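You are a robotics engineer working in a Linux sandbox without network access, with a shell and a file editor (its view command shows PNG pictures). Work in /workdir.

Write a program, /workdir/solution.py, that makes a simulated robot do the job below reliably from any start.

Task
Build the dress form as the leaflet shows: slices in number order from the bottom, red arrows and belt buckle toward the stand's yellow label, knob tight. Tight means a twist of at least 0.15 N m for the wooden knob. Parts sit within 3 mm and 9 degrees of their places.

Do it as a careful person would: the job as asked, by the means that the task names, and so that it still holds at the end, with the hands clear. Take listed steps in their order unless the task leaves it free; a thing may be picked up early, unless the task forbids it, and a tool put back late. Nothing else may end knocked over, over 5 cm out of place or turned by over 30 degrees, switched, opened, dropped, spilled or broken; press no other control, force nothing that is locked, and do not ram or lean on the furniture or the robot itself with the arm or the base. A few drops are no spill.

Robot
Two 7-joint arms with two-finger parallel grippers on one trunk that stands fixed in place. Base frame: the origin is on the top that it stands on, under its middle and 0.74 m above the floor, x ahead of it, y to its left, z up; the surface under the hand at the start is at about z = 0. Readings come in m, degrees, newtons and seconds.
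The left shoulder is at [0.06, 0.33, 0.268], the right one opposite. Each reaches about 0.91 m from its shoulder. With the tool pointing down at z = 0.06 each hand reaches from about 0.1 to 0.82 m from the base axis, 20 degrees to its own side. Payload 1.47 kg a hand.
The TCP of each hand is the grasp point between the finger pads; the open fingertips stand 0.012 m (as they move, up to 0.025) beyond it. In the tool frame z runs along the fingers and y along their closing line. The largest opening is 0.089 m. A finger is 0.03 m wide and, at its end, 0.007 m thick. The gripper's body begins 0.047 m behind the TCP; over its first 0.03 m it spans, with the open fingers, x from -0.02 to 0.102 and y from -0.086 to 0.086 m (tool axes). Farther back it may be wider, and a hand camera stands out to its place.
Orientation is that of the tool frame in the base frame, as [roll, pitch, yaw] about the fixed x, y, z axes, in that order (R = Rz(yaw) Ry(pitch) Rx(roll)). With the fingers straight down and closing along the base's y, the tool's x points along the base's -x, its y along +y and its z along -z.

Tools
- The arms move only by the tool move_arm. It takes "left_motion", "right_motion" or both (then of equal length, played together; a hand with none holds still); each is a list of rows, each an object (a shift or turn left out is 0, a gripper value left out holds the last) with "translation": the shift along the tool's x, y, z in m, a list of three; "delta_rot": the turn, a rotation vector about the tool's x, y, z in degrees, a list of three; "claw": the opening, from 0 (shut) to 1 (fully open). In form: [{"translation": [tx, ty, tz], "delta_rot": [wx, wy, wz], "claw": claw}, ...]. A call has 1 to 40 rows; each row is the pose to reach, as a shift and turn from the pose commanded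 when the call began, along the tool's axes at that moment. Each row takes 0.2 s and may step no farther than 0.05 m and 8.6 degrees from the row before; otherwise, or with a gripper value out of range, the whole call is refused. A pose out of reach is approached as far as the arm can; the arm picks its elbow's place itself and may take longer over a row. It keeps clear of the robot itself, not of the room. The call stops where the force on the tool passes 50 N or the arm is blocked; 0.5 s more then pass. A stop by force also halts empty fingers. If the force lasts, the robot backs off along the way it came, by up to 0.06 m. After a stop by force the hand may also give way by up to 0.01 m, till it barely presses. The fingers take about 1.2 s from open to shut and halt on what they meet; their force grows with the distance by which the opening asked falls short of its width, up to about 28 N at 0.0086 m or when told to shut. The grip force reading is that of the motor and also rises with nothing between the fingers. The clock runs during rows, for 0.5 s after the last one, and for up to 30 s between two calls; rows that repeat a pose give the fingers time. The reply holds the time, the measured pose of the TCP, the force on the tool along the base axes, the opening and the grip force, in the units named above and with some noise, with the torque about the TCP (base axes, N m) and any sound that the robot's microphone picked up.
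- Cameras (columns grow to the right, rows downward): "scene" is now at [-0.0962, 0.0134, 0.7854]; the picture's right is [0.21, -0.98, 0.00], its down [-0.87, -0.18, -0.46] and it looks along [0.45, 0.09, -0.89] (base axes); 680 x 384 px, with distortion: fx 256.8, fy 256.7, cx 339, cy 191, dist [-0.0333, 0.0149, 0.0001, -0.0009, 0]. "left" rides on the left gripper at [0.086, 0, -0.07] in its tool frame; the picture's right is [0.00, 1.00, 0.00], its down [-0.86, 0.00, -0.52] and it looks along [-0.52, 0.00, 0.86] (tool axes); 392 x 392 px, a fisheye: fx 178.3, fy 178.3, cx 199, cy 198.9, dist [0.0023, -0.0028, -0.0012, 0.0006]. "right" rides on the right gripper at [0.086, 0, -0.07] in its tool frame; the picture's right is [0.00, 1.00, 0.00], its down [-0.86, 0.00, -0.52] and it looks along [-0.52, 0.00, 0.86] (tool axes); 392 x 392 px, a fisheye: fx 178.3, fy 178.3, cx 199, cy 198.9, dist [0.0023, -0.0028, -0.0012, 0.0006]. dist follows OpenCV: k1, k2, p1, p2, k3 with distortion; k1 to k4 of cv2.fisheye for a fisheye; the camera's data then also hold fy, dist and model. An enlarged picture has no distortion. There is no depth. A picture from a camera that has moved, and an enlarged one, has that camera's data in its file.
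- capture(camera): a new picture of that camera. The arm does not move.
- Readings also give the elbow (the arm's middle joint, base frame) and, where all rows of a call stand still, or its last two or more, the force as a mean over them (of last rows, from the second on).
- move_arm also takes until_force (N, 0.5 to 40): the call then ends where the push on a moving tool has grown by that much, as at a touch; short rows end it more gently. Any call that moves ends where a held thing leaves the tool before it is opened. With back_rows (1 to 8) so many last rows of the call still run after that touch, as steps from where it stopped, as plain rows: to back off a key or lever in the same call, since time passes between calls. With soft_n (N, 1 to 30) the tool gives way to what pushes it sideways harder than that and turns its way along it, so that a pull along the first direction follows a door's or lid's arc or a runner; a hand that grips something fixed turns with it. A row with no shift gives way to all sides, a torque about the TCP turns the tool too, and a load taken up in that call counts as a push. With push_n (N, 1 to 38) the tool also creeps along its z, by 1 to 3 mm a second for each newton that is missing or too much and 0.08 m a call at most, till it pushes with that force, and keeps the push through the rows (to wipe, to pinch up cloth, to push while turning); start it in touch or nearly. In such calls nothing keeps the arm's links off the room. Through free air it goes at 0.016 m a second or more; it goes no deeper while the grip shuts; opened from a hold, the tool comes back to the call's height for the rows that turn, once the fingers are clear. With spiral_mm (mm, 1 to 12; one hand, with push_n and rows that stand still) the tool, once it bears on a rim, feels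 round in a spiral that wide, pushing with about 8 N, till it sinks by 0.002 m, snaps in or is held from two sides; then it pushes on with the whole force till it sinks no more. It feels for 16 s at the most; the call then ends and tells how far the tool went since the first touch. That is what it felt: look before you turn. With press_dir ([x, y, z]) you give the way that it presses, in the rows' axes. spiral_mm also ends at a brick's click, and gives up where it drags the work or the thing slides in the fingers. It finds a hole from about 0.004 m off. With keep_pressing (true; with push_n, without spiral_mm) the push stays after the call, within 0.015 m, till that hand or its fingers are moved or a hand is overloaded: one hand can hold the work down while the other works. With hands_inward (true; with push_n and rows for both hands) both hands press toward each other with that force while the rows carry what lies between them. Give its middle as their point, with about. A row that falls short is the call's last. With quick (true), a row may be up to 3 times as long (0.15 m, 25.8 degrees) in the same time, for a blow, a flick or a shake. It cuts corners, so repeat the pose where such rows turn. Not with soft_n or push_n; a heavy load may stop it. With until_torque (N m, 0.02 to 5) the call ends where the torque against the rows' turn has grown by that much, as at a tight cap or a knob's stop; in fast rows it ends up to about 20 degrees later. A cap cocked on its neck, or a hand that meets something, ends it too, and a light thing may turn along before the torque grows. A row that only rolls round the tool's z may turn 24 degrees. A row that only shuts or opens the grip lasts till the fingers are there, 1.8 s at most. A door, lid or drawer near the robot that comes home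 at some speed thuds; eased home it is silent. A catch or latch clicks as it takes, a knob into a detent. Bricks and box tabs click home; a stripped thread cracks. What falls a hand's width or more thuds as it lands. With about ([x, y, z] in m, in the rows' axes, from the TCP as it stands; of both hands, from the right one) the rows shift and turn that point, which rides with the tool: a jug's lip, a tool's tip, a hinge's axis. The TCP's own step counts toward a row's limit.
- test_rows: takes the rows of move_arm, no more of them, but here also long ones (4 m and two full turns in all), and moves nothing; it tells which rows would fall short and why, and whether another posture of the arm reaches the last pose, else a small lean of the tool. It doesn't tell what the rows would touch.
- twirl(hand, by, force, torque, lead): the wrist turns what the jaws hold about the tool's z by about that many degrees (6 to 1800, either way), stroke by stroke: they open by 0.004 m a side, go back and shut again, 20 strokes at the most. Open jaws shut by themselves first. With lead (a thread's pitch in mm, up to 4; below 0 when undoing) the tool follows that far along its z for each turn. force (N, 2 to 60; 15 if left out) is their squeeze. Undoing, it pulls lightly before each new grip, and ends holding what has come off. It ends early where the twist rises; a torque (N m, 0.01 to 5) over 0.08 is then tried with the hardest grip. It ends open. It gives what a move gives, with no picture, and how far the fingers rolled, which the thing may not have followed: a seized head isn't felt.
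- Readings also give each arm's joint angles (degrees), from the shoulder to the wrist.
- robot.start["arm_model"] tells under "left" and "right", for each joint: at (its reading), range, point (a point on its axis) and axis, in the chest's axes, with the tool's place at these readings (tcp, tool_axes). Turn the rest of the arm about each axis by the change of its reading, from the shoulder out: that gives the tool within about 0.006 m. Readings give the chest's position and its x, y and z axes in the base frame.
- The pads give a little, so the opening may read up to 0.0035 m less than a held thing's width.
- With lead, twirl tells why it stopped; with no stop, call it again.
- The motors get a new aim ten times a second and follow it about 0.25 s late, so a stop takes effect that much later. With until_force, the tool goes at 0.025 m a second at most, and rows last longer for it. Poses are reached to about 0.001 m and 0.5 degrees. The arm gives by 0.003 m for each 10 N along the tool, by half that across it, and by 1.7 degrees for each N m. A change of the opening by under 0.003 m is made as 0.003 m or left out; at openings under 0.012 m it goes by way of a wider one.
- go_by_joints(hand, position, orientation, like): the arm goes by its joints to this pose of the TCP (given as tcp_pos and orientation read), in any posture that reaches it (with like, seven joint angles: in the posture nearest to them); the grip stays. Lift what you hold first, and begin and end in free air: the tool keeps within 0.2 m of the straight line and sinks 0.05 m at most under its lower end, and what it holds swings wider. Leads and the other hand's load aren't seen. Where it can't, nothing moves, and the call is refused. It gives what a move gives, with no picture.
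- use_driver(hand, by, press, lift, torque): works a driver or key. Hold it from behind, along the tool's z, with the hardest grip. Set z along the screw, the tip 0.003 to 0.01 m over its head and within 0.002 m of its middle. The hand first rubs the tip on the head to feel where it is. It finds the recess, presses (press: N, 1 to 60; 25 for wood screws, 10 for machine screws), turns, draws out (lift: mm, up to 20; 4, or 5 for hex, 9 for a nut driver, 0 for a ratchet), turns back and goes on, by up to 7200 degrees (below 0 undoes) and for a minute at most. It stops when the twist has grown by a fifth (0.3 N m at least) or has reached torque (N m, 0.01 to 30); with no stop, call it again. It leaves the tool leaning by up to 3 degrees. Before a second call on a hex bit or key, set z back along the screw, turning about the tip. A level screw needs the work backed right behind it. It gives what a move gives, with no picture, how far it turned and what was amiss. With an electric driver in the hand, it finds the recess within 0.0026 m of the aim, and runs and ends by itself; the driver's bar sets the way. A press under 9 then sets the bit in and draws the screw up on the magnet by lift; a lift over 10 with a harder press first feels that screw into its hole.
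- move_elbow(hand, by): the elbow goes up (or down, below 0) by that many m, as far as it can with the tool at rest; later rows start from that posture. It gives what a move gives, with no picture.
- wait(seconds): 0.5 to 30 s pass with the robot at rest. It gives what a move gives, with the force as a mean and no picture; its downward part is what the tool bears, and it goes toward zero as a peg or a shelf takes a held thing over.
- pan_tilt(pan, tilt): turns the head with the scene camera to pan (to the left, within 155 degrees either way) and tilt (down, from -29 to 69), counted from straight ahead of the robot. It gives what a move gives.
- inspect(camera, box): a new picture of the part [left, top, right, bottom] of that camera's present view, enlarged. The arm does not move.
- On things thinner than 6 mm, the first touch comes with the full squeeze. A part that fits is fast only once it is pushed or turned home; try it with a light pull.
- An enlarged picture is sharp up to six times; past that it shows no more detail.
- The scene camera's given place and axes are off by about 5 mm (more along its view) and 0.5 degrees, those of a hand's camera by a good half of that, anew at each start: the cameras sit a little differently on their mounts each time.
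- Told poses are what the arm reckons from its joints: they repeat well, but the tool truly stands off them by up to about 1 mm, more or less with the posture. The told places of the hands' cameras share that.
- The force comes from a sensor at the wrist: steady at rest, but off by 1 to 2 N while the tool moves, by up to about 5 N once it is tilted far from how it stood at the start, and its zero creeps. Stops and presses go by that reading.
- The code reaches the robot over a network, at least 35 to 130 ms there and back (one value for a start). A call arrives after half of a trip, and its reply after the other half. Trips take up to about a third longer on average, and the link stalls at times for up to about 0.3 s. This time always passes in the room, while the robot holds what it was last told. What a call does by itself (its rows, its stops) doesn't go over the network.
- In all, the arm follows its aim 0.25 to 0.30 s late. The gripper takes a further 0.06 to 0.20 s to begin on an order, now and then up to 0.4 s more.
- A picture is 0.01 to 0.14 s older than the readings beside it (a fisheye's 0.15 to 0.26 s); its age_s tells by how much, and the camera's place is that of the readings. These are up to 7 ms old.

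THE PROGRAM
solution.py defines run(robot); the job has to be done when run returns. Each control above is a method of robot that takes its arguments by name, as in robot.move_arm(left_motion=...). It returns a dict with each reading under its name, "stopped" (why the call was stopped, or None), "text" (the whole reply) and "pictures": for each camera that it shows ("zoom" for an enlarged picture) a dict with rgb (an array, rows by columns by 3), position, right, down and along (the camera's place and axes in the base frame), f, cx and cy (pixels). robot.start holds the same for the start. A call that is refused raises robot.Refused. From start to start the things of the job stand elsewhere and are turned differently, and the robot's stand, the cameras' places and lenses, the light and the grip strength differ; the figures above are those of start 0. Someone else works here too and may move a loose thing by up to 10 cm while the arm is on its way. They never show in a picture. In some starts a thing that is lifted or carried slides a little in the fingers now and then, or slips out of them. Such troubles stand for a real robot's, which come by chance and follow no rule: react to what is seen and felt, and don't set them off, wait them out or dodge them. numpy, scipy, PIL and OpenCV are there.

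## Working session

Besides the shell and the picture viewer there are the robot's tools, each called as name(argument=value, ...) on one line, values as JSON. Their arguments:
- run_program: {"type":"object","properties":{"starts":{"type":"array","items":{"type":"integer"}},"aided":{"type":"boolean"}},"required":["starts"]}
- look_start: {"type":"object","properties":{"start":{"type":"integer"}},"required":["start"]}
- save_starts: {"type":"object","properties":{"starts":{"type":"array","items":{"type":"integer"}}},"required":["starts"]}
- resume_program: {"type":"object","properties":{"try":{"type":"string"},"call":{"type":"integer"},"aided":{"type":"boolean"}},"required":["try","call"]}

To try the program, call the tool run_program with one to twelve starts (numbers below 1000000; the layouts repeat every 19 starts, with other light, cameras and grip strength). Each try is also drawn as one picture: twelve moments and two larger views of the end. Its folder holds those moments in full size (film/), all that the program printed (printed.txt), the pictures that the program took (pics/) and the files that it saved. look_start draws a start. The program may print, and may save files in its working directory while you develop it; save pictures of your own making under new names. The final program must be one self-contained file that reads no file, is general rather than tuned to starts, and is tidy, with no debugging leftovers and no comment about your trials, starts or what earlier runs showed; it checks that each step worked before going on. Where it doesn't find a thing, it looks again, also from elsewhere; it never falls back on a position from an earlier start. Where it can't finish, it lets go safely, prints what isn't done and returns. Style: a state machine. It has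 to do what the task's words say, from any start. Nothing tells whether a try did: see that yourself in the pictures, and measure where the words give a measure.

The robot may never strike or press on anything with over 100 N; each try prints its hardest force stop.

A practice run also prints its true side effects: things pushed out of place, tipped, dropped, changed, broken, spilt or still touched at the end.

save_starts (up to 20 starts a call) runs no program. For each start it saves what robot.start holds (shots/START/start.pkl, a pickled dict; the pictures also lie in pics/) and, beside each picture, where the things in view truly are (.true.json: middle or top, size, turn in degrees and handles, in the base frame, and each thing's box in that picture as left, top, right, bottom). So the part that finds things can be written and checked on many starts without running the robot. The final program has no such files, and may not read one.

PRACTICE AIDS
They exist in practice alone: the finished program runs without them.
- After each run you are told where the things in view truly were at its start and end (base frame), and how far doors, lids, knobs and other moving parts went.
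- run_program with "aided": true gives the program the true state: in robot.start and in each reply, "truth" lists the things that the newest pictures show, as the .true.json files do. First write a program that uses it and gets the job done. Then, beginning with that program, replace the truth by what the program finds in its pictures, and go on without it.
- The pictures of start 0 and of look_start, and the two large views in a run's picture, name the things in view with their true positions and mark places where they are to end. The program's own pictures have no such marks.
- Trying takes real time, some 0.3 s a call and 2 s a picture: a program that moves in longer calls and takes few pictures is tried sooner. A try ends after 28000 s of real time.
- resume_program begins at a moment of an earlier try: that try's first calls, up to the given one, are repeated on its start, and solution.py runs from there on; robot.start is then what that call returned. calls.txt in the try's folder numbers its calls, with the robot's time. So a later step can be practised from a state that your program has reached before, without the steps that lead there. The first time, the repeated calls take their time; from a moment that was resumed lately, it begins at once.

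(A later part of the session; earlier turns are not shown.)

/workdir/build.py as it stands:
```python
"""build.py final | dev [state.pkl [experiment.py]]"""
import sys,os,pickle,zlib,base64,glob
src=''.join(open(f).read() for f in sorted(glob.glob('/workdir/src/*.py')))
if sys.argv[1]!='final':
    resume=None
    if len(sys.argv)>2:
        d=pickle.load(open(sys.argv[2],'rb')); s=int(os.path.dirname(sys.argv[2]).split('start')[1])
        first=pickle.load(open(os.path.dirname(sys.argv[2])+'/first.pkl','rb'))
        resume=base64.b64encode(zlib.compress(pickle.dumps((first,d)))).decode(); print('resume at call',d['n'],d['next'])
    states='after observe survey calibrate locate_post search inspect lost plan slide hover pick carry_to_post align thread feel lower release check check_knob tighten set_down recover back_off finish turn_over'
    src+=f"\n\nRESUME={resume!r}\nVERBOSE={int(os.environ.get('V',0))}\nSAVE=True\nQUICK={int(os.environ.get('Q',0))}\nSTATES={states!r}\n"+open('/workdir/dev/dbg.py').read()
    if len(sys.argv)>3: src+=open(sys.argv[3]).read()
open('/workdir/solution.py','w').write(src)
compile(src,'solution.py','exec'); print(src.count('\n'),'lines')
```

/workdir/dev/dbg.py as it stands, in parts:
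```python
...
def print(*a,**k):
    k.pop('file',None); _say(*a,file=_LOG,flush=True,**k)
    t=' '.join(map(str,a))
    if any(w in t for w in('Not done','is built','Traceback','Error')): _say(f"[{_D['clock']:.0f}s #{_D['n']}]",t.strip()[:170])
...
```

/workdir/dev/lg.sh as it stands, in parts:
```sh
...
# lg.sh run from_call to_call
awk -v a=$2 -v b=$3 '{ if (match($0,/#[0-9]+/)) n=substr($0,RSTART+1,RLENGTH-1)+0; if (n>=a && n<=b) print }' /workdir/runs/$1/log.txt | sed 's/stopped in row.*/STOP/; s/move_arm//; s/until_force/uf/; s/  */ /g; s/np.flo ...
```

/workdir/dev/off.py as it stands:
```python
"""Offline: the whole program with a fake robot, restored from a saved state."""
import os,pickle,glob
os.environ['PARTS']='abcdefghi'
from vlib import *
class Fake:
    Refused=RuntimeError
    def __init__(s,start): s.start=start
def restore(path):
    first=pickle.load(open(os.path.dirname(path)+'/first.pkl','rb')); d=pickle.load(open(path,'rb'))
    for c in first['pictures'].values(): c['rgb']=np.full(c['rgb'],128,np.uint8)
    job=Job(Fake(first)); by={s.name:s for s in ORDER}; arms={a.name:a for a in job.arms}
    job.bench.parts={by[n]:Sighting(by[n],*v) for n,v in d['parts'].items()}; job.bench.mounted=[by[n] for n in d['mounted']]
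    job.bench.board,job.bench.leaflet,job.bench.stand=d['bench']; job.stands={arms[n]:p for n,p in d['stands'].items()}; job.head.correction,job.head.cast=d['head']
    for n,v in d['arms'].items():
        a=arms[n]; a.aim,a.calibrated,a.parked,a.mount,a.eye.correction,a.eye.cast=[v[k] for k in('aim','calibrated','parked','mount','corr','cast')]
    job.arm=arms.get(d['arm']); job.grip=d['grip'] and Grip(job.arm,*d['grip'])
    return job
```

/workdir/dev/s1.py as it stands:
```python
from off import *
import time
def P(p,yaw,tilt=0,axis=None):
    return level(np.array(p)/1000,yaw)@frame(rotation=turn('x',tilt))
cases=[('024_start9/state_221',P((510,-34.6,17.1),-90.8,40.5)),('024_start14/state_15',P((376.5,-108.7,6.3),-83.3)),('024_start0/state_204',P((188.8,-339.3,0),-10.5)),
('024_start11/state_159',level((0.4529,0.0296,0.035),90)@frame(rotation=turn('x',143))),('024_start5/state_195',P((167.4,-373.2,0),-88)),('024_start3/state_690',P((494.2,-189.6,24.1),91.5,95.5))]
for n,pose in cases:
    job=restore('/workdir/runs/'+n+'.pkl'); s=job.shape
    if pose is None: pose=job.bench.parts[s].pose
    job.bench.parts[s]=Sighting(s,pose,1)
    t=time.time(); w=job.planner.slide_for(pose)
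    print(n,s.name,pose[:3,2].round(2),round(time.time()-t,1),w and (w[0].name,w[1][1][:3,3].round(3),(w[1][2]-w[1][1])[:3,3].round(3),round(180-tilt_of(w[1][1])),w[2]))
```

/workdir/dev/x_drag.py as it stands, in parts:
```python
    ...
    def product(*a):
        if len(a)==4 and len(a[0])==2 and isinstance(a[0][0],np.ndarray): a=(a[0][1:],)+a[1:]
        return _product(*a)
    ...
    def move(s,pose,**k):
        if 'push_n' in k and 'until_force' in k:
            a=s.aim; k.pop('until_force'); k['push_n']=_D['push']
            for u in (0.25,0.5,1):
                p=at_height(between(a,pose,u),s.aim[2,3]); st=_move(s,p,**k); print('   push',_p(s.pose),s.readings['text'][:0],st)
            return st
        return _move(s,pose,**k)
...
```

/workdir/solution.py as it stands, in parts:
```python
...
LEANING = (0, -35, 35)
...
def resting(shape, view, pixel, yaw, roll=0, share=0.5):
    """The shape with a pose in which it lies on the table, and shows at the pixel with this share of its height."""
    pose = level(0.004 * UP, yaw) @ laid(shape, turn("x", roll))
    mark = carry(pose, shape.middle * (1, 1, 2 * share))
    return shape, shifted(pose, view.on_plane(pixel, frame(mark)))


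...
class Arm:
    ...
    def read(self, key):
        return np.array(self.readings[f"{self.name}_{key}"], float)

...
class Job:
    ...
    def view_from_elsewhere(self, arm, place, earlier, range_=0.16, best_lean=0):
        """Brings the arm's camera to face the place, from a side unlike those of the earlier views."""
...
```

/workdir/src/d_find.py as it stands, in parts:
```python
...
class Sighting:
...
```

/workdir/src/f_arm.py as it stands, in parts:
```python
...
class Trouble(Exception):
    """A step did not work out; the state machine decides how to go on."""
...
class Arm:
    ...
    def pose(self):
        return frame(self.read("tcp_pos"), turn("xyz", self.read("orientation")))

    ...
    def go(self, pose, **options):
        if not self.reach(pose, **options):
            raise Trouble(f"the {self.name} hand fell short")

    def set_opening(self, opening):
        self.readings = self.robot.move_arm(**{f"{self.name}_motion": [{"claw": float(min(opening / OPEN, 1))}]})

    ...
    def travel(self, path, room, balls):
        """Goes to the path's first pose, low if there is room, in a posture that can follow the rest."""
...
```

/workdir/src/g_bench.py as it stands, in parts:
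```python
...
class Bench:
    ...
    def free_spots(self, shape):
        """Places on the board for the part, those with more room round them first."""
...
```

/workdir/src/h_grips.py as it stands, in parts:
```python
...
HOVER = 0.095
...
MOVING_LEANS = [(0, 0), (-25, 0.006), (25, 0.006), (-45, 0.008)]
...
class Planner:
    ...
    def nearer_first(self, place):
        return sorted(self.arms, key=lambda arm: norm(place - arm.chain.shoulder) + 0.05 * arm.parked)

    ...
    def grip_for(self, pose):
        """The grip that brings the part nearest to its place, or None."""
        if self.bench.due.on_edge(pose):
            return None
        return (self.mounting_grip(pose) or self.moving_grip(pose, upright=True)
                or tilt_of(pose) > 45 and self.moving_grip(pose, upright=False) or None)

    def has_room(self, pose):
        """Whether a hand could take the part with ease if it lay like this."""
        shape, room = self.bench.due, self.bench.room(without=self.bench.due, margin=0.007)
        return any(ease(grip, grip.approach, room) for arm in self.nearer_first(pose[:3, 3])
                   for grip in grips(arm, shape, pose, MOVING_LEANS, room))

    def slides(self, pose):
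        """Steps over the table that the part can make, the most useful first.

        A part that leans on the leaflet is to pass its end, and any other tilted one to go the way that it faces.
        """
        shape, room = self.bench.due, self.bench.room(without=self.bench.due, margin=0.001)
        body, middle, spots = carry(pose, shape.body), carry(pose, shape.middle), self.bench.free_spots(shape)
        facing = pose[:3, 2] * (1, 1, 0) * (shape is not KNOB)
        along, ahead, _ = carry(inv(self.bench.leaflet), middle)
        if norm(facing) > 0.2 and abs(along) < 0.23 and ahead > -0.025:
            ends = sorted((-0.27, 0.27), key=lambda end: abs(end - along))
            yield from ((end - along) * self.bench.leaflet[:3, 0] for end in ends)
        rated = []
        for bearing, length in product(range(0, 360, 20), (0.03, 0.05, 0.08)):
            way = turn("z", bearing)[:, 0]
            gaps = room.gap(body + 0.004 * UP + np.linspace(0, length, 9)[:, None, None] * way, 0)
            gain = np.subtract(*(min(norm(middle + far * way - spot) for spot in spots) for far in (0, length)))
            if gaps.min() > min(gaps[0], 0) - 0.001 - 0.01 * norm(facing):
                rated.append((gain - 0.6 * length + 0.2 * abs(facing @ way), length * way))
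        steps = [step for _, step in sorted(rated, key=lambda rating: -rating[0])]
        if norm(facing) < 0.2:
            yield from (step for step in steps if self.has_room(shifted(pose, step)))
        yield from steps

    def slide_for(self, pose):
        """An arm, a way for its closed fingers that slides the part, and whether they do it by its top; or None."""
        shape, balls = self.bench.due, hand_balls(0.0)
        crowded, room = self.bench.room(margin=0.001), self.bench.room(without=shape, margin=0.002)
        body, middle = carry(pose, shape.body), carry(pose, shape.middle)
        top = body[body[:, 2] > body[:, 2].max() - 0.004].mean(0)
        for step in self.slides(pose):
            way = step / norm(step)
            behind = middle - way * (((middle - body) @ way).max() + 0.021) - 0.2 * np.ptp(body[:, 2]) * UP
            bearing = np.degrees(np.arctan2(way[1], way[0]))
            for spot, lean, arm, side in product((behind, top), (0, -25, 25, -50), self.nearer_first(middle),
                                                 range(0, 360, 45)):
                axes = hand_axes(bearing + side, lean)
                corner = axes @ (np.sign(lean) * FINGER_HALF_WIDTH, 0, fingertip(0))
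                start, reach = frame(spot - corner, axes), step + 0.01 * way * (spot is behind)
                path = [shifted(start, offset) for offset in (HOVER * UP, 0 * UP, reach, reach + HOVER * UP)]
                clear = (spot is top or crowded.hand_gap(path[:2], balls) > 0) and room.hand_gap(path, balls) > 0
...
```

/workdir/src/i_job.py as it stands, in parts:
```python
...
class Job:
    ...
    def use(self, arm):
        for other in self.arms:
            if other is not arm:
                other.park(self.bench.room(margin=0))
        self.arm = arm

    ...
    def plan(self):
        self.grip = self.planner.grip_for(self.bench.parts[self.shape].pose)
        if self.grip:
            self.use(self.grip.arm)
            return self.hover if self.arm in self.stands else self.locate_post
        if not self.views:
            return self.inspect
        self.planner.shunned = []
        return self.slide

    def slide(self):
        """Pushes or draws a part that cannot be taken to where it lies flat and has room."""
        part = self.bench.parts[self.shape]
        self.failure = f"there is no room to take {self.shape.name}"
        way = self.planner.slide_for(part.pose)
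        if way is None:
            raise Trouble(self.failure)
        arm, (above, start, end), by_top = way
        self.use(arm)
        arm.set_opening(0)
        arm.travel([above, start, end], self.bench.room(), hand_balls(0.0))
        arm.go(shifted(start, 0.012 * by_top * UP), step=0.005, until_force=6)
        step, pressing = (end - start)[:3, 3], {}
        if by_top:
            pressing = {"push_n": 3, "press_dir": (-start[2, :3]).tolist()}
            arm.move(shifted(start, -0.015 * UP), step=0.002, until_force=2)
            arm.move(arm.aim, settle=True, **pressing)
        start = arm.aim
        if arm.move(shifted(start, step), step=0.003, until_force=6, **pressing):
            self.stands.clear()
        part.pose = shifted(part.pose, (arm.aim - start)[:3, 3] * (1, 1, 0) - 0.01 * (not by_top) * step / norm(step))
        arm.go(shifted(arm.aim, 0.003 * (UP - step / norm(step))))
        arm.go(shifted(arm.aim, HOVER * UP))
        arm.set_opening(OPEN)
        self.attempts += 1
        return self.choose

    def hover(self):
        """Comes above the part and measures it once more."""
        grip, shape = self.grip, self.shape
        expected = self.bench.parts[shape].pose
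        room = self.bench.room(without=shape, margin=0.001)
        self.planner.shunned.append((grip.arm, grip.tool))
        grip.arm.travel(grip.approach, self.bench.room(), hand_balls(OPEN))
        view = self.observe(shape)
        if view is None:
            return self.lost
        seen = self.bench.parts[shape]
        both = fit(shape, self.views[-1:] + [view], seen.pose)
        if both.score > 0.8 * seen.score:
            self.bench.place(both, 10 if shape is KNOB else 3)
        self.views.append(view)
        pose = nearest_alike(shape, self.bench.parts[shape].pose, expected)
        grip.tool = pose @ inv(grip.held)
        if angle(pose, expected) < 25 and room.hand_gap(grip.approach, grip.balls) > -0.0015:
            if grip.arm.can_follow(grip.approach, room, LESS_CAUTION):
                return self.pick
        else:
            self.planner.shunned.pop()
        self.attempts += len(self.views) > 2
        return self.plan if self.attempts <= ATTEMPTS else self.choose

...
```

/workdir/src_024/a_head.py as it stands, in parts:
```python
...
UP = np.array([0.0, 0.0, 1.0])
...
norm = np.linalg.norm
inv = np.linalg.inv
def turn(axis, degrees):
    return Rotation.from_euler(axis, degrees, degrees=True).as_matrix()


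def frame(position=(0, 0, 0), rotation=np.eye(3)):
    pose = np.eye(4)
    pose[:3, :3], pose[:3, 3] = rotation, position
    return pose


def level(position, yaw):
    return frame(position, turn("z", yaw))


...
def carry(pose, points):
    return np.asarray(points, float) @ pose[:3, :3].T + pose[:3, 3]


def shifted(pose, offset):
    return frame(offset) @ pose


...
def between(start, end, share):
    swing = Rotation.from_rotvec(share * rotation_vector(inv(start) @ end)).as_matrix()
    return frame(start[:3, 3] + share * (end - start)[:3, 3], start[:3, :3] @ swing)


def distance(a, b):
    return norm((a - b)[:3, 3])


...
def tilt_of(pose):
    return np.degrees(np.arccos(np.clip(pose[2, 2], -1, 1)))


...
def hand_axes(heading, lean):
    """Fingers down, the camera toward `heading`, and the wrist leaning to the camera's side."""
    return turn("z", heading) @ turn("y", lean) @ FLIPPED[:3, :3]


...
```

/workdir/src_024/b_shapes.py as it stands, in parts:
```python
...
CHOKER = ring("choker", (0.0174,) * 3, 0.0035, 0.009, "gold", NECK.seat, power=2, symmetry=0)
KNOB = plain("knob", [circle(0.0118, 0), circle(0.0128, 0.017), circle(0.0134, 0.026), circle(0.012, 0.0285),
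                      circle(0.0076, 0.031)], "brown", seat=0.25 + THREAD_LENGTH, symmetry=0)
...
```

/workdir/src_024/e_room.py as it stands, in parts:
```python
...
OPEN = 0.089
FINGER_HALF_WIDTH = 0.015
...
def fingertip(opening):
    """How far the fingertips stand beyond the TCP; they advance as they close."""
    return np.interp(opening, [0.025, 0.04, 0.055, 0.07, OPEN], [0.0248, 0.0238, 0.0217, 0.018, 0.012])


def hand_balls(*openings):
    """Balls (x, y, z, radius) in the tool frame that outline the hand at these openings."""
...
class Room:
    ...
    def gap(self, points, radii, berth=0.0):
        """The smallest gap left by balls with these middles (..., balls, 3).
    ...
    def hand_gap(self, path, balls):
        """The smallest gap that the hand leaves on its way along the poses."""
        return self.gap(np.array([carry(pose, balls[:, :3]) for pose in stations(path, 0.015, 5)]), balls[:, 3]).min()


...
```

```bash
cd /workdir; python - <<'E'
import sys; sys.path.insert(0,'dev'); from ed import *
between(G,'    def slides(self, pose):',None,'''    def slides(self, pose):
        """Lists of steps over the table that the part can make, the most useful first.

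        A part that leans on the leaflet is to pass its end, and any other tilted one to go the way that it faces.
        """
        shape, room = self.bench.due, self.bench.room(without=self.bench.due, margin=0.001)
        body, middle, spots = carry(pose, shape.body), carry(pose, shape.middle), self.bench.free_spots(shape)
        facing = pose[:3, 2] * (1, 1, 0) * (shape is not KNOB)
        along, ahead, _ = carry(inv(self.bench.leaflet), middle)
        if norm(facing) > 0.2 and abs(along) < 0.23 and ahead > -0.025:
            yield [step * self.bench.leaflet[:3, 0] for step in sorted((-0.27 - along, 0.27 - along), key=abs)]
        rated = []
        for bearing, length in product(range(0, 360, 20), (0.03, 0.05, 0.08)):
            way = turn("z", bearing)[:, 0]
            gaps = room.gap(body + 0.004 * UP + np.linspace(0, length, 9)[:, None, None] * way, 0)
            gain = np.subtract(*(min(norm(middle + far * way - spot) for spot in spots) for far in (0, length)))
            if gaps.min() > min(gaps[0], 0) - 0.001 - 0.01 * norm(facing):
                rated.append((gain - 0.6 * length + 0.2 * abs(facing @ way), length * way))
        steps = [step for _, step in sorted(rated, key=lambda rating: -rating[0])]
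        if norm(facing) < 0.2:
            yield [step for step in steps if self.has_room(shifted(pose, step))]
        yield steps

    def pushes(self, pose, step, aside):
        """Ways for closed fingers to come down behind the part and push it, `aside` half widths off its middle."""
        shape, balls, way = self.bench.due, hand_balls(0.0), step / norm(step)
        crowded, room = self.bench.room(margin=0.001), self.bench.room(without=shape, margin=0.002)
        body, across = carry(pose, shape.body), np.cross(UP, way)
        spot = carry(pose, shape.middle) + aside * np.ptp(body @ across) / 2 * across - 0.2 * np.ptp(body[:, 2]) * UP
        for lean, side in product((0, -25, 25, -50), (90, 270, 0, 180)):
            axes = hand_axes(np.degrees(np.arctan2(way[1], way[0])) + side, lean)
            within = frame(spot - axes @ (np.sign(lean) * FINGER_HALF_WIDTH, 0, fingertip(0)), axes)
            starts = (shifted(within, -back * way) for back in np.arange(0.015, 0.08, 0.003))
            start = next((start for start in starts if crowded.hand_gap([start], balls) > 0.002), within)
            path = [shifted(start, offset) for offset in (HOVER * UP, 0 * UP, step, step + HOVER * UP)]
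            gaps = crowded.hand_gap(path[:2], balls), room.hand_gap(path, balls), room.hand_gap(path[3:], hand_balls(OPEN))
            if min(gaps) > 0:
                yield path

    def push_for(self, pose):
        """An arm and a way for its closed fingers to push the part to where it can be taken; or None."""
        room = self.bench.room(without=self.bench.due, margin=0.002)
        for steps in self.slides(pose):
            for aside, step in product((0, 0.6, -0.6, 0.9, -0.9), steps):
                for path, arm in product(self.pushes(pose, step, aside), self.nearer_first(pose[:3, 3])):
                    if arm.plan(path, room):
                        return arm, path[:3]
        return None
''')
between(J,'    def slide(self):','    def hover','''    def push(self):
        """Pushes a part that cannot be taken to where it lies flat and has room."""
        part = self.bench.parts[self.shape]
        self.failure = f"there is no room to take {self.shape.name}"
        way = self.planner.push_for(part.pose)
        if way is None:
            raise Trouble(self.failure)
        arm, (above, start, end) = way
        self.use(arm)
        arm.set_opening(0)
        arm.travel([above, start, end], self.bench.room(), hand_balls(0.0))
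        arm.go(start, step=0.005, until_force=6)
        if arm.move(end, step=0.004, until_force=4):
            self.stands.clear()
        part.pose = shifted(part.pose, 0.9 * (arm.aim - start)[:3, 3])
        arm.go(shifted(arm.aim, 0.004 * (start - end)[:3, 3] / distance(start, end)))
        arm.go(shifted(arm.aim, HOVER * UP))
        arm.set_opening(OPEN)
        self.attempts += 1
        return self.choose

''')
sub(J,'return self.slide','return self.push')
E
sed -i 's/ slide / push /' build.py; sed -i "s/slide_for/push_for/; s/,w\[2\]//" dev/s1.py; cd dev; python s1.py
```

```text
024_start9/state_221 slice 2 [-0.65  0.01  0.76] 0.1 ('right', array([ 0.506, -0.098,  0.04 ]), array([0.   , 0.212, 0.   ]), 0)
024_start14/state_15 slice 1 [0. 0. 1.] 2.0 ('right', array([ 0.414, -0.152,  0.041]), array([-0.028,  0.01 ,  0.   ]), 25)
024_start0/state_204 slice 3 [0. 0. 1.] 8.8 None
024_start11/state_159 slice 2 [ 0.6 -0.  -0.8] 0.1 ('left', array([ 0.462, -0.033,  0.045]), array([-0.006,  0.246, -0.   ]), 0)
024_start5/state_195 slice 3 [0. 0. 1.] 0.7 ('right', array([ 0.189, -0.322,  0.033]), array([-0.005, -0.03 ,  0.   ]), 50)
024_start3/state_690 slice 9 [ 1.    0.03 -0.1 ] 0.1 ('right', array([ 0.503, -0.123,  0.036]), array([ 0.   , -0.246, -0.   ]), 0)
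```

```bash
cd /workdir/dev; cat > s3.py <<'E'
import off
from off import *
import time,sys
from multiprocessing import Pool
def f(a):
    x,y,yaw,extra=a
    job=restore('/workdir/runs/024_start0/state_204.pkl'); s=job.shape
    MOVING_LEANS[4:]=extra
    pose=level((x,y,0),yaw); job.bench.parts[s]=Sighting(s,pose,1); job.bench.parts.pop(CHOKER,None)
    g=job.planner.grip_for(pose)
    if g: return f'G{g.arm.name[0]}{round(180-tilt_of(g.tool))}'
    w=job.planner.push_for(pose)
    return w and 'P'+w[0].name[0]+str((100*(w[1][2]-w[1][1])[:2,3]).round().astype(int).tolist())
if __name__=='__main__':
  with Pool(8) as p:
    for extra in ([],[(38,0.008),(-60,0.01)]):
        for x,y in ((0.188,-0.339),(0.175,-0.38),(0.15,-0.24),(0.12,-0.43),(0.10,-0.2),(0.03,-0.2)):
            print(x,y,p.map(f,[(x,y,yaw,extra) for yaw in (-10,35,80,125)]),flush=True)
E
nproc; time python s3.py
```

```text
2
0.188 -0.339 [None, 'Gl38', 'Pr[-1, 3]', None]
0.175 -0.38 [None, 'Pr[-3, 1]', 'Pl[-3, 1]', 'Pl[-3, 1]']
0.15 -0.24 ['Gr38', 'Gl38', 'Gr38', 'Pr[3, 0]']
0.12 -0.43 [None, None, None, None]
0.1 -0.2 ['Gr45', 'Gl38', 'Gr25', 'Pr[-3, 0]']
0.03 -0.2 ['Gr45', 'Gl38', 'Pr[4, 3]', 'Pr[-3, -1]']
0.188 -0.339 [None, 'Gl38', 'Pr[-1, 3]', None]
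0.175 -0.38 [None, 'Pr[-3, 1]', 'Pl[-3, 1]', 'Pl[-3, 1]']
0.15 -0.24 ['Gr38', 'Gl38', 'Gr38', 'Pr[3, 0]']
0.12 -0.43 [None, None, None, None]
0.1 -0.2 ['Gr45', 'Gl38', 'Gr25', 'Pr[-3, 0]']
0.03 -0.2 ['Gr45', 'Gl38', 'Pr[4, 3]', 'Pr[-3, -1]']
real	3m36.481s
user	6m24.692s
sys	0m1.296s
```

```bash
cd /workdir; for d in runs/022_start*; do echo $d $(grep -h 'find_on_post belt\|measure_load belt' $d/log.txt | sed 's/.*belt q/q/; s/  */ /g; s/\[[^]]*\]//g; s/moved//' | tr '\n' '|') ; done; ls runs/022_start24; tail -3 runs/022_start24/printed.txt
```

```text
runs/022_start21
runs/022_start23 q0.61 y-89.7 t0.2 |q0.52 y-90.4 t0.1 |
runs/022_start24 q0.67 y-90.5 t0.3 |q0.52 y-90.5 t0.0 |
runs/022_start26 q0.64 y-91.3 t0.2 |q0.52 y-92.2 t0.1 |
runs/022_start27 q0.59 y-90.8 t0.3 |q0.48 y-90.4 t0.2 |
runs/022_start29 q0.63 y-90.1 t0.4 |q0.47 y-89.4 t0.2 |
runs/022_start31 q0.59 y-90.8 t0.6 |q0.47 y-89.8 t0.1 |
runs/022_start32 q0.59 y-89.7 t0.4 |q0.53 y-89.4 t0.2 |
runs/022_start33 q0.50 y-89.5 t0.3 |q0.55 y-89.6 t0.0 |
runs/022_start35 q0.62 y-90.5 t0.3 |q0.54 y-90.1 t0.1 |
runs/022_start36 q0.64 y-89.9 t0.3 |q0.53 y-89.2 t0.1 |
runs/022_start37 q0.60 y-90.0 t0.3 |q0.49 y-89.5 t0.1 |
calls.txt
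film
film.png
first.pkl
log.txt
pics
printed.txt
solution.py
state_105.pkl
state_106.pkl
state_121.pkl
state_132.pkl
state_133.pkl
state_147.pkl
state_15.pkl
state_157.pkl
state_158.pkl
state_170.pkl
state_180.pkl
state_181.pkl
state_206.pkl
state_215.pkl
state_216.pkl
state_230.pkl
state_239.pkl
state_240.pkl
state_256.pkl
state_267.pkl
state_268.pkl
state_285.pkl
state_294.pkl
state_295.pkl
state_310.pkl
state_319.pkl
state_320.pkl
state_334.pkl
state_343.pkl
state_344.pkl
state_358.pkl
state_367.pkl
state_368.pkl
state_393.pkl
state_402.pkl
state_406.pkl
state_420.pkl
state_429.pkl
state_430.pkl
state_70.pkl
state_80.pkl
state_81.pkl
state_96.pkl
[939s #442] The dress form is built and its knob is tight.
[939s #442] calls 442 clock 939.4
```

```bash
cd /workdir; python build.py final; awk 'length>120{print FILENAME":"FNR": "$0}' src/*.py; python -m pyflakes solution.py 2>&1 | head; python - <<'E'
import re,ast
s=open('/workdir/solution.py').read()
t=ast.parse(s)
names=set()
for n in ast.walk(t):
    if isinstance(n,(ast.FunctionDef,ast.ClassDef)): names.add(n.name)
    if isinstance(n,ast.Name) and isinstance(n.ctx,ast.Store) and n.id.isupper(): names.add(n.id)
    if isinstance(n,ast.Attribute) and isinstance(n.ctx,ast.Store): names.add(n.attr)
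print([n for n in names if len(re.findall(r'\b'+n+r'\b',s))<2])
E
```

```text
1758 lines
src/d_find.py:30:     spots = carry(pose, [(x, -y, z) for x in (-0.003, 0, 0.003) for y in (0.0255, 0.0265) for z in (0.004, 0.007, 0.01)])
src/d_find.py:86:             yield [resting(due, view, middle, heading, 180 + roll, 0) for heading in (yaw, yaw + 180) for roll in LEANING]
src/h_grips.py:57:     headings = {0: range(0, 360, 30), 180: range(0, 360, 90), 360: (0, 180, 90, 270)[:2 + 2 * lengthwise]}[shape.symmetry]
src/h_grips.py:218:             gaps = crowded.hand_gap(path[:2], balls), room.hand_gap(path, balls), room.hand_gap(path[3:], hand_balls(OPEN))
src/i_job.py:138:         while len(views) < 2 and self.view_from_elsewhere(arm, carry(seat, target), views + self.vain_views, 0.19, lean):
python3.13: No module named pyflakes
[]
```

```bash
cd /workdir; python - <<'E'
import sys; sys.path.insert(0,'dev'); from ed import *
sub(F,"spots = carry(pose, [(x, -y, z) for x in (-0.003, 0, 0.003) for y in (0.0255, 0.0265) for z in (0.004, 0.007, 0.01)])",
"spots = carry(pose, list(product((-0.003, 0, 0.003), (-0.0255, -0.0265), (0.004, 0.007, 0.01))))")
sub(F,"yield [resting(due, view, middle, heading, 180 + roll, 0) for heading in (yaw, yaw + 180) for roll in LEANING]",
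"yield [resting(due, view, middle, yaw + way, 180 + roll, 0) for way in (0, 180) for roll in LEANING]")
sub(G,"    headings = {0: range(0, 360, 30), 180: range(0, 360, 90), 360: (0, 180, 90, 270)[:2 + 2 * lengthwise]}[shape.symmetry]\n",
"    headings = {0: range(0, 360, 30), 180: range(0, 360, 90)}.get(shape.symmetry, (0, 180) + lengthwise * (90, 270))\n")
sub(G,"""            gaps = crowded.hand_gap(path[:2], balls), room.hand_gap(path, balls), room.hand_gap(path[3:], hand_balls(OPEN))
            if min(gaps) > 0:
                yield path
""","""            if crowded.hand_gap(path[:2], balls) > 0 and room.hand_gap(path, balls) > 0:
                if room.hand_gap(path[3:], hand_balls(OPEN)) > 0:
                    yield path
""")
sub(J,"""        while len(views) < 2 and self.view_from_elsewhere(arm, carry(seat, target), views + self.vain_views, 0.19, lean):
""","""        place = carry(seat, target)
        while len(views) < 2 and self.view_from_elsewhere(arm, place, views + self.vain_views, 0.19, lean):
""")
E
awk 'length>120{print FILENAME":"FNR": "$0}' src/*.py; rm -rf src_031; cp -r src src_031; Q=1 python build.py dev; sed 's/{SEED}/2/; s/{FROM}/1/' dev/x_drop.py >> solution.py
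```

```text
1884 lines
```

run_program(starts=[14,6,2,4,7,10], aided=true)

```text
start 14: the program ran to its end; ended at 1745 s after 1013 calls; force stops 0; side effects: none; picture: runs/031_start14/film.png
truly, at the start (base frame, m): dress form stand middle [0.336, 0.02, 0.138], turned -90.0 degrees; hem slice middle [0.348, -0.105, 0.015], turned -81.0 degrees; thigh slice middle [0.443, 0.145, 0.015], turned -104.0 degrees; hip slice middle [0.349, -0.21, 0.015], turned -85.0 degrees; high hip slice middle [0.258, 0.22, 0.015], turned 101.0 degrees; waist slice middle [0.266, -0.148, 0.015], turned 42.0 degrees; rib slice middle [0.208, 0.106, 0.015], turned -58.0 degrees; low bust slice middle [0.437, -0.209, 0.015], turned -104.0 degrees; high bust slice middle [0.342, 0.25, 0.015], turned -85.0 degrees; chest slice middle [0.439, -0.105, 0.015], turned -72.0 degrees; shoulder slice middle [0.346, 0.145, 0.015], turned -97.0 degrees; miniature belt middle [0.432, 0.29, 0.012], turned -99.0 degrees; neck block middle [0.315, 0.367, 0.016], turned 77.0 degrees; miniature choker middle [0.426, -0.378, 0.005], turned -147.0 degrees; wooden knob middle [0.098, -0.188, 0.016], turned -13.0 degrees; dress form board middle [0.346, 0.02, 0.003], turned -90.0 degrees
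truly, at the end (base frame, m): dress form stand middle [0.336, 0.02, 0.138], turned -90.0 degrees; hem slice middle [0.338, 0.02, 0.065], turned -90.0 degrees; thigh slice middle [0.338, 0.02, 0.083], turned -90.0 degrees; hip slice middle [0.339, 0.021, 0.101], turned -90.0 degrees; high hip slice middle [0.338, 0.02, 0.119], turned -90.0 degrees; waist slice middle [0.336, 0.021, 0.137], turned -90.0 degrees; rib slice middle [0.335, 0.02, 0.154], turned -90.0 degrees; low bust slice middle [0.332, 0.02, 0.172], turned -90.0 degrees; high bust slice middle [0.332, 0.021, 0.19], turned -91.0 degrees; chest slice middle [0.334, 0.021, 0.208], turned -91.0 degrees; shoulder slice middle [0.336, 0.021, 0.226], turned -91.0 degrees; miniature belt middle [0.335, 0.021, 0.134], turned -90.0 degrees; neck block middle [0.336, 0.02, 0.245], turned -91.0 degrees; miniature choker middle [0.336, 0.02, 0.24], turned -136.0 degrees; wooden knob middle [0.155, -0.331, 0.017], turned 14.0 degrees; white small plug middle [0.211, -0.659, 0.006], turned -90.0 degrees
[1745s #972] Not done: knob, tightening the knob; there is no room to take knob.

start 6: the program ran to its end; ended at 442 s after 319 calls; force stops 0; side effects: none; picture: runs/031_start6/film.png
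truly, at the start (base frame, m): dress form stand middle [0.286, 0.07, 0.138], turned -90.0 degrees; hem slice middle [0.298, -0.055, 0.015], turned -81.0 degrees; thigh slice middle [0.393, 0.194, 0.015], turned -104.0 degrees; hip slice middle [0.299, -0.16, 0.015], turned -85.0 degrees; high hip slice middle [0.182, 0.276, 0.015], turned -72.0 degrees; waist slice middle [0.099, -0.091, 0.009], turned 114.0 degrees; rib slice middle [0.162, 0.18, 0.015], turned 94.0 degrees; low bust slice middle [0.384, -0.186, 0.015], turned 1.0 degrees; high bust slice middle [0.292, 0.3, 0.015], turned -85.0 degrees; chest slice middle [0.389, -0.056, 0.015], turned -72.0 degrees; shoulder slice middle [0.296, 0.195, 0.015], turned -97.0 degrees; miniature belt middle [0.158, 0.09, 0.012], turned 102.0 degrees; neck block middle [0.361, 0.407, 0.016], turned -37.0 degrees; miniature choker middle [0.157, -0.004, 0.011], turned -45.0 degrees; wooden knob middle [0.29, -0.269, 0.022], turned -92.0 degrees; dress form leaflet middle [0.568, 0.055, 0.133], turned -89.0 degrees
truly, at the end (base frame, m): dress form stand middle [0.286, 0.07, 0.138], turned -90.0 degrees; hem slice middle [0.288, 0.069, 0.065], turned -90.0 degrees; thigh slice middle [0.289, 0.069, 0.083], turned -90.0 degrees; hip slice middle [0.289, 0.069, 0.101], turned -90.0 degrees; high hip slice middle [0.061, 0.212, 0.009], turned -2.0 degrees; waist slice middle [0.099, -0.091, 0.009], turned 114.0 degrees; rib slice middle [0.161, 0.179, 0.015], turned 94.0 degrees; low bust slice middle [0.384, -0.186, 0.015], turned 1.0 degrees; high bust slice middle [0.292, 0.3, 0.015], turned -85.0 degrees; chest slice middle [0.389, -0.056, 0.015], turned -72.0 degrees; shoulder slice middle [0.296, 0.195,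 0.015], turned -97.0 degrees; miniature belt middle [0.158, 0.09, 0.012], turned 102.0 degrees; neck block middle [0.361, 0.407, 0.016], turned -37.0 degrees; miniature choker middle [0.157, -0.004, 0.011], turned -45.0 degrees; wooden knob middle [0.29, -0.269, 0.022], turned -92.0 degrees; wiring chart middle [0.4, -0.81, 0.172], turned -90.0 degrees
[442s #300] Not done: slice 4, slice 5, belt, slice 6, slice 7, slice 8, slice 9, slice 10, neck, choker, knob, tightening the knob; the left hand cannot rise.

start 2: the program ran to its end; ended at 1065 s after 640 calls; force stops 0; side effects: none; picture: runs/031_start2/film.png
truly, at the start (base frame, m): dress form stand middle [0.286, 0.07, 0.138], turned -90.0 degrees; hem slice middle [0.298, -0.055, 0.015], turned -81.0 degrees; thigh slice middle [0.393, 0.195, 0.015], turned -104.0 degrees; hip slice middle [0.299, -0.16, 0.015], turned -85.0 degrees; high hip slice middle [0.255, 0.42, 0.015], turned -1.0 degrees; waist slice middle [0.165, -0.025, 0.015], turned 166.0 degrees; rib slice middle [0.259, 0.301, 0.015], turned 102.0 degrees; low bust slice middle [0.387, -0.159, 0.015], turned -104.0 degrees; high bust slice middle [0.153, 0.085, 0.015], turned -33.0 degrees; chest slice middle [0.389, -0.055, 0.015], turned -72.0 degrees; shoulder slice middle [0.296, 0.195, 0.015], turned -97.0 degrees; miniature belt middle [0.401, 0.337, 0.012], turned 3.0 degrees; neck block middle [0.411, 0.407, 0.016], turned -14.0 degrees; miniature choker middle [0.294, -0.318, 0.005], turned 62.0 degrees; wooden knob middle [0.227, -0.147, 0.022], turned 113.0 degrees; blue denim shorts middle [0.331, 0.606, 0.033], its own corners (two of the hem, then the upper outer ends) [[0.404, 0.667, 0.001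], [0.287, 0.652, 0.001], [0.28, 0.586, 0.003], [0.453, 0.541, 0.006]], the middle of its top edge [0.291, 0.51, 0.001], 24% lying open
truly, at the end (base frame, m): 
[1065s #623] Not done: slice 4, slice 5, belt, slice 6, slice 7, slice 8, slice 9, slice 10, neck, choker, knob, tightening the knob; slice 4 is not on the stand.

start 4: the program ran to its end; ended at 1424 s after 844 calls; force stops 0; side effects: none; picture: runs/031_start4/film.png
truly, at the start (base frame, m): dress form stand middle [0.336, 0.02, 0.138], turned -90.0 degrees; hem slice middle [0.348, -0.105, 0.015], turned -81.0 degrees; thigh slice middle [0.433, 0.132, 0.015], turned 12.0 degrees; hip slice middle [0.349, -0.21, 0.015], turned -85.0 degrees; high hip slice middle [0.227, 0.265, 0.015], turned 53.0 degrees; waist slice middle [0.348, -0.38, 0.009], turned 25.0 degrees; rib slice middle [0.214, 0.024, 0.015], turned 134.0 degrees; low bust slice middle [0.495, -0.239, 0.014], turned 0.0 degrees; high bust slice middle [0.342, 0.25, 0.015], turned -85.0 degrees; chest slice middle [0.439, -0.106, 0.015], turned -72.0 degrees; shoulder slice middle [0.346, 0.145, 0.015], turned -97.0 degrees; miniature belt middle [0.462, 0.337, 0.012], turned 111.0 degrees; neck block middle [0.367, 0.377, 0.014], turned -145.0 degrees; miniature choker middle [0.423, -0.317, 0.011], turned -104.0 degrees; wooden knob middle [0.138, -0.158, 0.016], turned 77.0 degrees; dress form leaflet middle [0.61, 0.033, 0.133], turned -87.0 degrees
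truly, at the end (base frame, m): dress form stand middle [0.336, 0.02, 0.138], turned -90.0 degrees; hem slice middle [0.338, 0.019, 0.065], turned -91.0 degrees; thigh slice middle [0.339, 0.02, 0.083], turned -90.0 degrees; hip slice middle [0.339, 0.019, 0.101], turned -90.0 degrees; high hip slice middle [0.338, 0.02, 0.119], turned -91.0 degrees; waist slice middle [0.336, 0.02, 0.137], turned -91.0 degrees; rib slice middle [0.214, 0.024, 0.015], turned 134.0 degrees; low bust slice middle [0.495, -0.239, 0.014], turned 0.0 degrees; high bust slice middle [0.342, 0.25, 0.015], turned -85.0 degrees; chest slice middle [0.439, -0.106, 0.015], turned -72.0 degrees; shoulder slice middle [0.346, 0.145, 0.015], turned -97.0 degrees; miniature belt middle [0.344, 0.019, 0.147], turned -92.0 degrees; neck block middle [0.367, 0.377, 0.014], turned -146.0 degrees; miniature choker middle [0.423, -0.317, 0.011], turned -104.0 degrees; wooden knob middle [0.138, -0.158, 0.016], turned 77.0 degrees; white small plug middle [0.211, -0.659, 0.006], turned -90.0 degrees
[1424s #823] Not done: belt, slice 6, slice 7, slice 8, slice 9, slice 10, neck, choker, knob, tightening the knob; belt is not on the stand.

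start 7: the program ran to its end; ended at 1331 s after 843 calls; force stops 0; side effects: none; picture: runs/031_start7/film.png
truly, at the start (base frame, m): dress form stand middle [0.286, 0.07, 0.138], turned -90.0 degrees; hem slice middle [0.298, -0.055, 0.015], turned -81.0 degrees; thigh slice middle [0.376, 0.221, 0.015], turned 78.0 degrees; hip slice middle [0.299, -0.16, 0.015], turned -85.0 degrees; high hip slice middle [0.203, 0.301, 0.015], turned -72.0 degrees; waist slice middle [0.216, -0.102, 0.015], turned -47.0 degrees; rib slice middle [0.218, 0.191, 0.015], turned 59.0 degrees; low bust slice middle [0.39, -0.174, 0.015], turned -92.0 degrees; high bust slice middle [0.264, 0.404, 0.015], turned -91.0 degrees; chest slice middle [0.389, -0.056, 0.015], turned -72.0 degrees; shoulder slice middle [0.296, 0.195, 0.015], turned -97.0 degrees; miniature belt middle [0.413, 0.331, 0.012], turned 155.0 degrees; neck block middle [0.286, 0.333, 0.016], turned -107.0 degrees; miniature choker middle [0.388, -0.264, 0.011], turned -164.0 degrees; wooden knob middle [0.119, -0.183, 0.016], turned 127.0 degrees; dress form leaflet middle [0.546, -0.005, 0.133], turned -90.0 degrees
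truly, at the end (base frame, m): dress form stand middle [0.286, 0.07, 0.138], turned -90.0 degrees; hem slice middle [0.288, 0.07, 0.065], turned -89.0 degrees; thigh slice middle [0.289, 0.07, 0.083], turned -90.0 degrees; hip slice middle [0.289, 0.07, 0.101], turned -90.0 degrees; high hip slice middle [0.288, 0.07, 0.119], turned -90.0 degrees; waist slice middle [0.286, 0.07, 0.137], turned -93.0 degrees; rib slice middle [0.286, 0.07, 0.155], turned -90.0 degrees; low bust slice middle [0.282, 0.07, 0.173], turned -90.0 degrees; high bust slice middle [0.182, 0.595, 0.02], turned -124.0 degrees; chest slice middle [0.389, -0.056, 0.015], turned -72.0 degrees; shoulder slice middle [0.296, 0.195, 0.015], turned -97.0 degrees; miniature belt middle [0.285, 0.069, 0.134], turned 84.0 degrees; neck block middle [0.286, 0.333, 0.016], turned -107.0 degrees; miniature choker middle [0.388, -0.264, 0.011], turned -164.0 degrees; wooden knob middle [0.119, -0.183, 0.016], turned 127.0 degrees; wiring chart middle [0.4, -0.81, 0.172], turned -90.0 degrees
[1331s #801] Not done: slice 8, slice 9, slice 10, neck, choker, knob, tightening the knob; there is no room to take slice 8.

start 10: the program ran to its end; ended at 2343 s after 1470 calls; force stops 0; side effects: none; picture: runs/031_start10/film.png
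truly, at the start (base frame, m): dress form stand middle [0.286, -0.08, 0.138], turned -90.0 degrees; hem slice middle [0.298, -0.205, 0.015], turned -81.0 degrees; thigh slice middle [0.393, 0.045, 0.015], turned -104.0 degrees; hip slice middle [0.299, -0.31, 0.015], turned -85.0 degrees; high hip slice middle [0.149, 0.13, 0.014], turned 82.0 degrees; waist slice middle [0.185, -0.303, 0.015], turned -66.0 degrees; rib slice middle [0.158, 0.013, 0.015], turned 165.0 degrees; low bust slice middle [0.387, -0.309, 0.015], turned -104.0 degrees; high bust slice middle [0.292, 0.15, 0.015], turned -85.0 degrees; chest slice middle [0.389, -0.205, 0.015], turned -72.0 degrees; shoulder slice middle [0.296, 0.045, 0.015], turned -97.0 degrees; miniature belt middle [0.39, 0.15, 0.012], turned -98.0 degrees; neck block middle [0.331, 0.261, 0.016], turned -59.0 degrees; miniature choker middle [0.249, -0.479, 0.005], turned 163.0 degrees; wooden knob middle [0.38, -0.419, 0.022], turned 82.0 degrees; dress form leaflet middle [0.569, -0.097, 0.133], turned -92.0 degrees
truly, at the end (base frame, m): dress form stand middle [0.286, -0.079, 0.138], turned -90.0 degrees; hem slice middle [0.289, -0.079, 0.065], turned -90.0 degrees; thigh slice middle [0.289, -0.079, 0.083], turned -90.0 degrees; hip slice middle [0.289, -0.079, 0.101], turned -90.0 degrees; high hip slice middle [0.288, -0.079, 0.119], turned -90.0 degrees; waist slice middle [0.287, -0.079, 0.137], turned -89.0 degrees; rib slice middle [0.285, -0.079, 0.154], turned -91.0 degrees; low bust slice middle [0.283, -0.079, 0.172], turned -90.0 degrees; high bust slice middle [0.283, -0.079, 0.19], turned -90.0 degrees; chest slice middle [0.284, -0.079, 0.208], turned -90.0 degrees; shoulder slice middle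 [0.287, -0.079, 0.226], turned -90.0 degrees; miniature belt middle [0.286, -0.079, 0.134], turned -85.0 degrees; neck block middle [0.286, -0.079, 0.245], turned -90.0 degrees; miniature choker middle [0.285, -0.079, 0.24], turned 157.0 degrees; wooden knob middle [0.665, -0.608, 0.014], turned 61.0 degrees; yellow small plug middle [0.159, -0.645, 0.006], turned -90.0 degrees
[2342s #1432] Not done: knob, tightening the knob; knob is not on the stand.
```

```bash
cd /workdir; for s in 14 6 2 4 7 10; do echo == $s; grep 'DROP' runs/031_start$s/log.txt | sed 's/  */ /g; s/ y[-0-9.]* t[0-9.]*//' | cut -c1-100; done; n=$(grep -n 'belt a0' runs/031_start7/log.txt | head -1 | cut -d: -f1); tail -n +$n runs/031_start7/log.txt | grep -v '^     [a-z]' | sed 's/  */ /g; s/stopped in row.*/STOP/' | cut -c1-140 | sed -n '1,/slice 6/p' | head -60
```

```text
== 14
 DROP rise slice 1 [ 340.4 -103.3 352. ] -> ([0.375, -0.107, 0.015], 0)
 DROP mid slice 2 [446.7 146.1 242.8] -> ([0.461, 0.155, 0.015], 0)
 DROP rise slice 3 [ 345.9 -156. 355.7] -> ([0.338, -0.129, 0.015], 0)
 DROP post slice 5 [297.1 -70.9 321.4] -> ([0.256, -0.068, 0.015], 180)
 DROP post belt [370. 113.5 311.2] -> ([0.345, 0.142, 0.027], 3)
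 DROP mid slice 8 [346.6 246.2 139.2] -> ([0.411, 0.231, 0.015], 180)
 DROP post slice 9 [399.7 -54.2 327.3] -> ([0.484, -0.071, 0.015], 180)
 DROP mid neck [325.5 360.6 140. ] -> ([0.294, 0.417, 0.01], 0)
 DROP rise choker [ 409.6 -293.3 354.5] -> ([0.411, -0.295, 0.011], 0)
 DROP post knob [289.9 -19.2 305.4] -> ([0.156, -0.323, 0.016], 180)
== 6
 DROP mid slice 3 [ 301.6 -146.2 162. ] -> ([0.309, -0.142, 0.015], 0)
 DROP mid slice 4 [183.9 265.4 228. ] -> ([0.027, 0.221, 0.009], 0)
== 2
 DROP mid slice 1 [296.7 -47.4 213.5] -> ([0.312, -0.038, 0.015], 0)
 DROP post slice 2 [286. 70. 322.2] -> ([0.289, 0.07, 0.083], 0)
 DROP rise slice 3 [ 290.6 -163.3 352.3] -> None
 DROP post slice 4 [281.7 130. 307.6] -> None
== 4
 DROP post slice 1 [338.1 -10.6 305.3] -> ([0.348, -0.046, 0.025], 163)
 DROP mid slice 3 [ 341. -197.2 133.9] -> ([0.327, -0.216, 0.015], 0)
 DROP rise slice 4 [249.5 218.7 352. ] -> None
 DROP mid slice 5 [ 348.7 -342.2 247.7] -> ([0.336, -0.413, 0.009], 0)
 DROP post belt [335.4 20.4 309.9] -> ([0.344, 0.019, 0.147], 37)
== 7
 DROP mid slice 1 [302.9 -41.6 212. ] -> ([0.129, -0.062, 0.013], 5)
 DROP mid slice 2 [377.2 215.9 175.9] -> ([0.352, 0.254, 0.015], 0)
 DROP rise slice 3 [ 297.7 -164.2 351.2] -> ([0.255, -0.335, 0.009], 180)
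 DROP rise slice 4 [215.3 267.2 349.6] -> ([0.114, 0.034, 0.009], 0)
 DROP mid slice 5 [214.8 -92.2 186.3] -> ([0.2, -0.114, 0.026], 90)
 DROP rise belt [392.3 290.3 352.3] -> ([0.44, 0.305, 0.011], 168)
 DROP post slice 6 [287.5 69.5 300. ] -> ([0.011, 0.229, 0.009], 0)
 DROP mid slice 7 [ 389.2 -168.3 231.9] -> ([0.144, 0.1, 0.014], 8)
 DROP post slice 8 [284.3 99. 309.3] -> ([0.182, 0.595, 0.02], 22)
== 10
 DROP rise slice 1 [ 287.8 -166.8 348.2] -> ([0.362, -0.212, 0.03], 23)
 DROP mid slice 2 [392.6 52.6 137.7] -> ([0.419, 0.067, 0.015], 0)
 DROP post slice 3 [ 287.1 -110. 309.8] -> ([0.306, -0.175, 0.034], 97)
 DROP rise belt [351.6 62.2 355.8] -> ([0.343, 0.061, 0.012], 0)
 DROP mid slice 6 [215.8 210.4 161.9] -> ([0.193, 0.282, 0.013], 10)
 DROP rise slice 8 [297.1 153.7 353.8] -> ([0.463, 0.109, 0.014], 11)
 DROP mid slice 10 [296.1 40.6 175.8] -> ([0.295, 0.038, 0.015], 0)
 DROP rise neck [327.9 231.9 353.3] -> ([0.555, 0.307, 0.012], 90)
 DROP rise choker [ 261.8 -343. 353.7] -> ([0.26, -0.346, 0.011], 0)
 DROP mid knob [ 381.8 -391.5 198. ] -> ([0.665, -0.608, 0.014], 86)
[682s #405] inspect belt a0
 #410 observe True q0.95 [414.2 329.8 5.5] y156.5 t0.0 ERR [ 1.2 -1.2 -0.5] y2 t0
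[691s #410] plan belt a0
 grip left lean 35 head -23
[691s #410] locate_post belt a0
 #414 measure_stand slice 5 q0.65 [287.4 69.1 127.8] y-87.1 t0.5 moved [-0.6 1.2 -0.2] [ 0.1 -0.5 3.4] ERR [ 1.4 -0.8 -0.2] y3 t0
[698s #414] inspect belt a0
 #416 observe True q0.92 [413.2 330.3 5.5] y154.8 t0.0 ERR [ 0.2 -0.7 -0.5] y-0 t0
[700s #416] plan belt a0
 grip left lean 35 head -25
[700s #416] hover belt a0
 #419 observe True q0.88 [413. 330.7 5.5] y155.6 t0.0 ERR [-0. -0.3 -0.5] y1 t0
 buckle [(np.float32(0.74), np.float32(0.13)), (np.float32(0.72), np.float32(0.07))]
 final [413.6 330.4 5.5] y155.3 t0.0 q0.90 ERR [ 0.6 -0.6 -0.5] y0 t0
[705s #419] pick belt a0
 #421 move_arm left {'until_force': 8} F[-0.1, 0.5, 0.3] T[-0.07, -0.03, 0.0] w0.0676 
 #422 move_arm left {'until_force': 6} F[0.0, 0.4, 0.2] T[-0.05, -0.01, 0.0] w0.0676 
 width 0.0507 expected 0.0512
[715s #425] carry_to_post belt a0
 heard: thud
 DROP rise belt [392.3 290.3 352.3] y150.5 t7.6 -> ([0.44, 0.305, 0.011], 168)
 TROUBLE on purpose 
 at [401.9 289.2 380.4] y174.6 t144.7 [ 65.5 9.4 -60.8 86.3 -1.2 123.2 -29.8]
[720s #428] recover belt a1
[728s #432] survey belt a1
[731s #444] inspect belt a1
 #446 observe True q0.92 [439.3 305.5 4. ] y80.6 t11.5 ERR [ 0.5 0.6 -1.1] y180 t168
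[737s #446] plan belt a1
 grip left lean 42 head 90
[737s #446] hover belt a1
 #448 observe True q0.94 [438.6 304.8 4.1] y80.7 t12.0 ERR [-0.1 -0.2 -1.1] y180 t168
 buckle [(np.float32(0.51), np.float32(0.05)), (np.float32(0.56), np.float32(0.04))]
 final [439. 306.5 5.5] y82.1 t12.8 q0.84 ERR [0.3 1.5 0.4] y-179 t168
[739s #448] pick belt a1
 #450 move_arm left {'until_force': 8} F[-1.5, -0.1, -1.3] T[-0.11, -0.08, 0.17] w0.0668 
 #451 move_arm left {'until_force': 6} F[-1.4, 0.2, -1.1] T[-0.13, -0.09, 0.15] w0.0668 
 width 0.0507 expected 0.0512
[750s #454] carry_to_post belt a1
 #458 measure_load belt q0.68 [288.7 70.6 288.2] y-90.3 t0.6 moved [-1.5 1.2 -0.7] [0.1 0.7 0.1] ERR [ 0.7 -0.4 -0.8] y-179 t179
[759s #458] thread belt a1
 #462 move_arm left {'until_force': 4} F[0.2, 0.4, 1.3] T[-0.13, -0.01, -0.02] w0.0507 load [287. 68.3 144.9] y-90.3 t0.1 STOP
 #463 move_arm left {'soft_n': 1.5} F[-0.4, 0.2, 5.7] T[-0.1, 0.1, -0.01] w0.0507 load [287.4 67.8 144.6] y-90.3 t0.1 
 #465 move_arm left {'until_force': 4} F[0.3, 0.5, 1.5] T[-0.11, -0.01, -0.02] w0.0507 load [287.9 69.6 145.1] y-90.3 t0.1 STOP
 #466 move_arm left {'soft_n': 1.5} F[-0.1, 1.3, 6.0] T[-0.06, 0.07, -0.01] w0.0507 load [288. 69.7 145. ] y-90.2 t0.1 
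 #468 move_arm left {'until_force': 4} F[0.4, 0.0, 0.8] T[-0.09, -0.02, -0.01] w0.0507 load [286.4 70.4 140.6] y-90.3 t0.1 
[774s #468] lower belt a1
 #469 move_arm left {'soft_n': 2} F[0.4, 0.4, 1.0] T[-0.15, 0.0, -0.01] w0.0507 load [286.2 70.1 135.6] y-90.3 t0.1 
 #470 move_arm left {'until_force': 5} F[0.1, 1.0, 1.5] T[-0.13, -0.06, -0.03] w0.0507 load [286.7 69.5 127.3] y-90.3 t0.1 STOP
[777s #470] release belt a1
[780s #473] check belt a1
 #474 find_on_post belt q0.51 [286.6 70.5 126.5] y-91.3 t0.3 moved [-1.4 -0.8 -1.5] [ 0. 0.3 -0.8] ERR [ 0.6 0.5 -1.5] y180 t180
[780s #474] plan slice 6 a0
```

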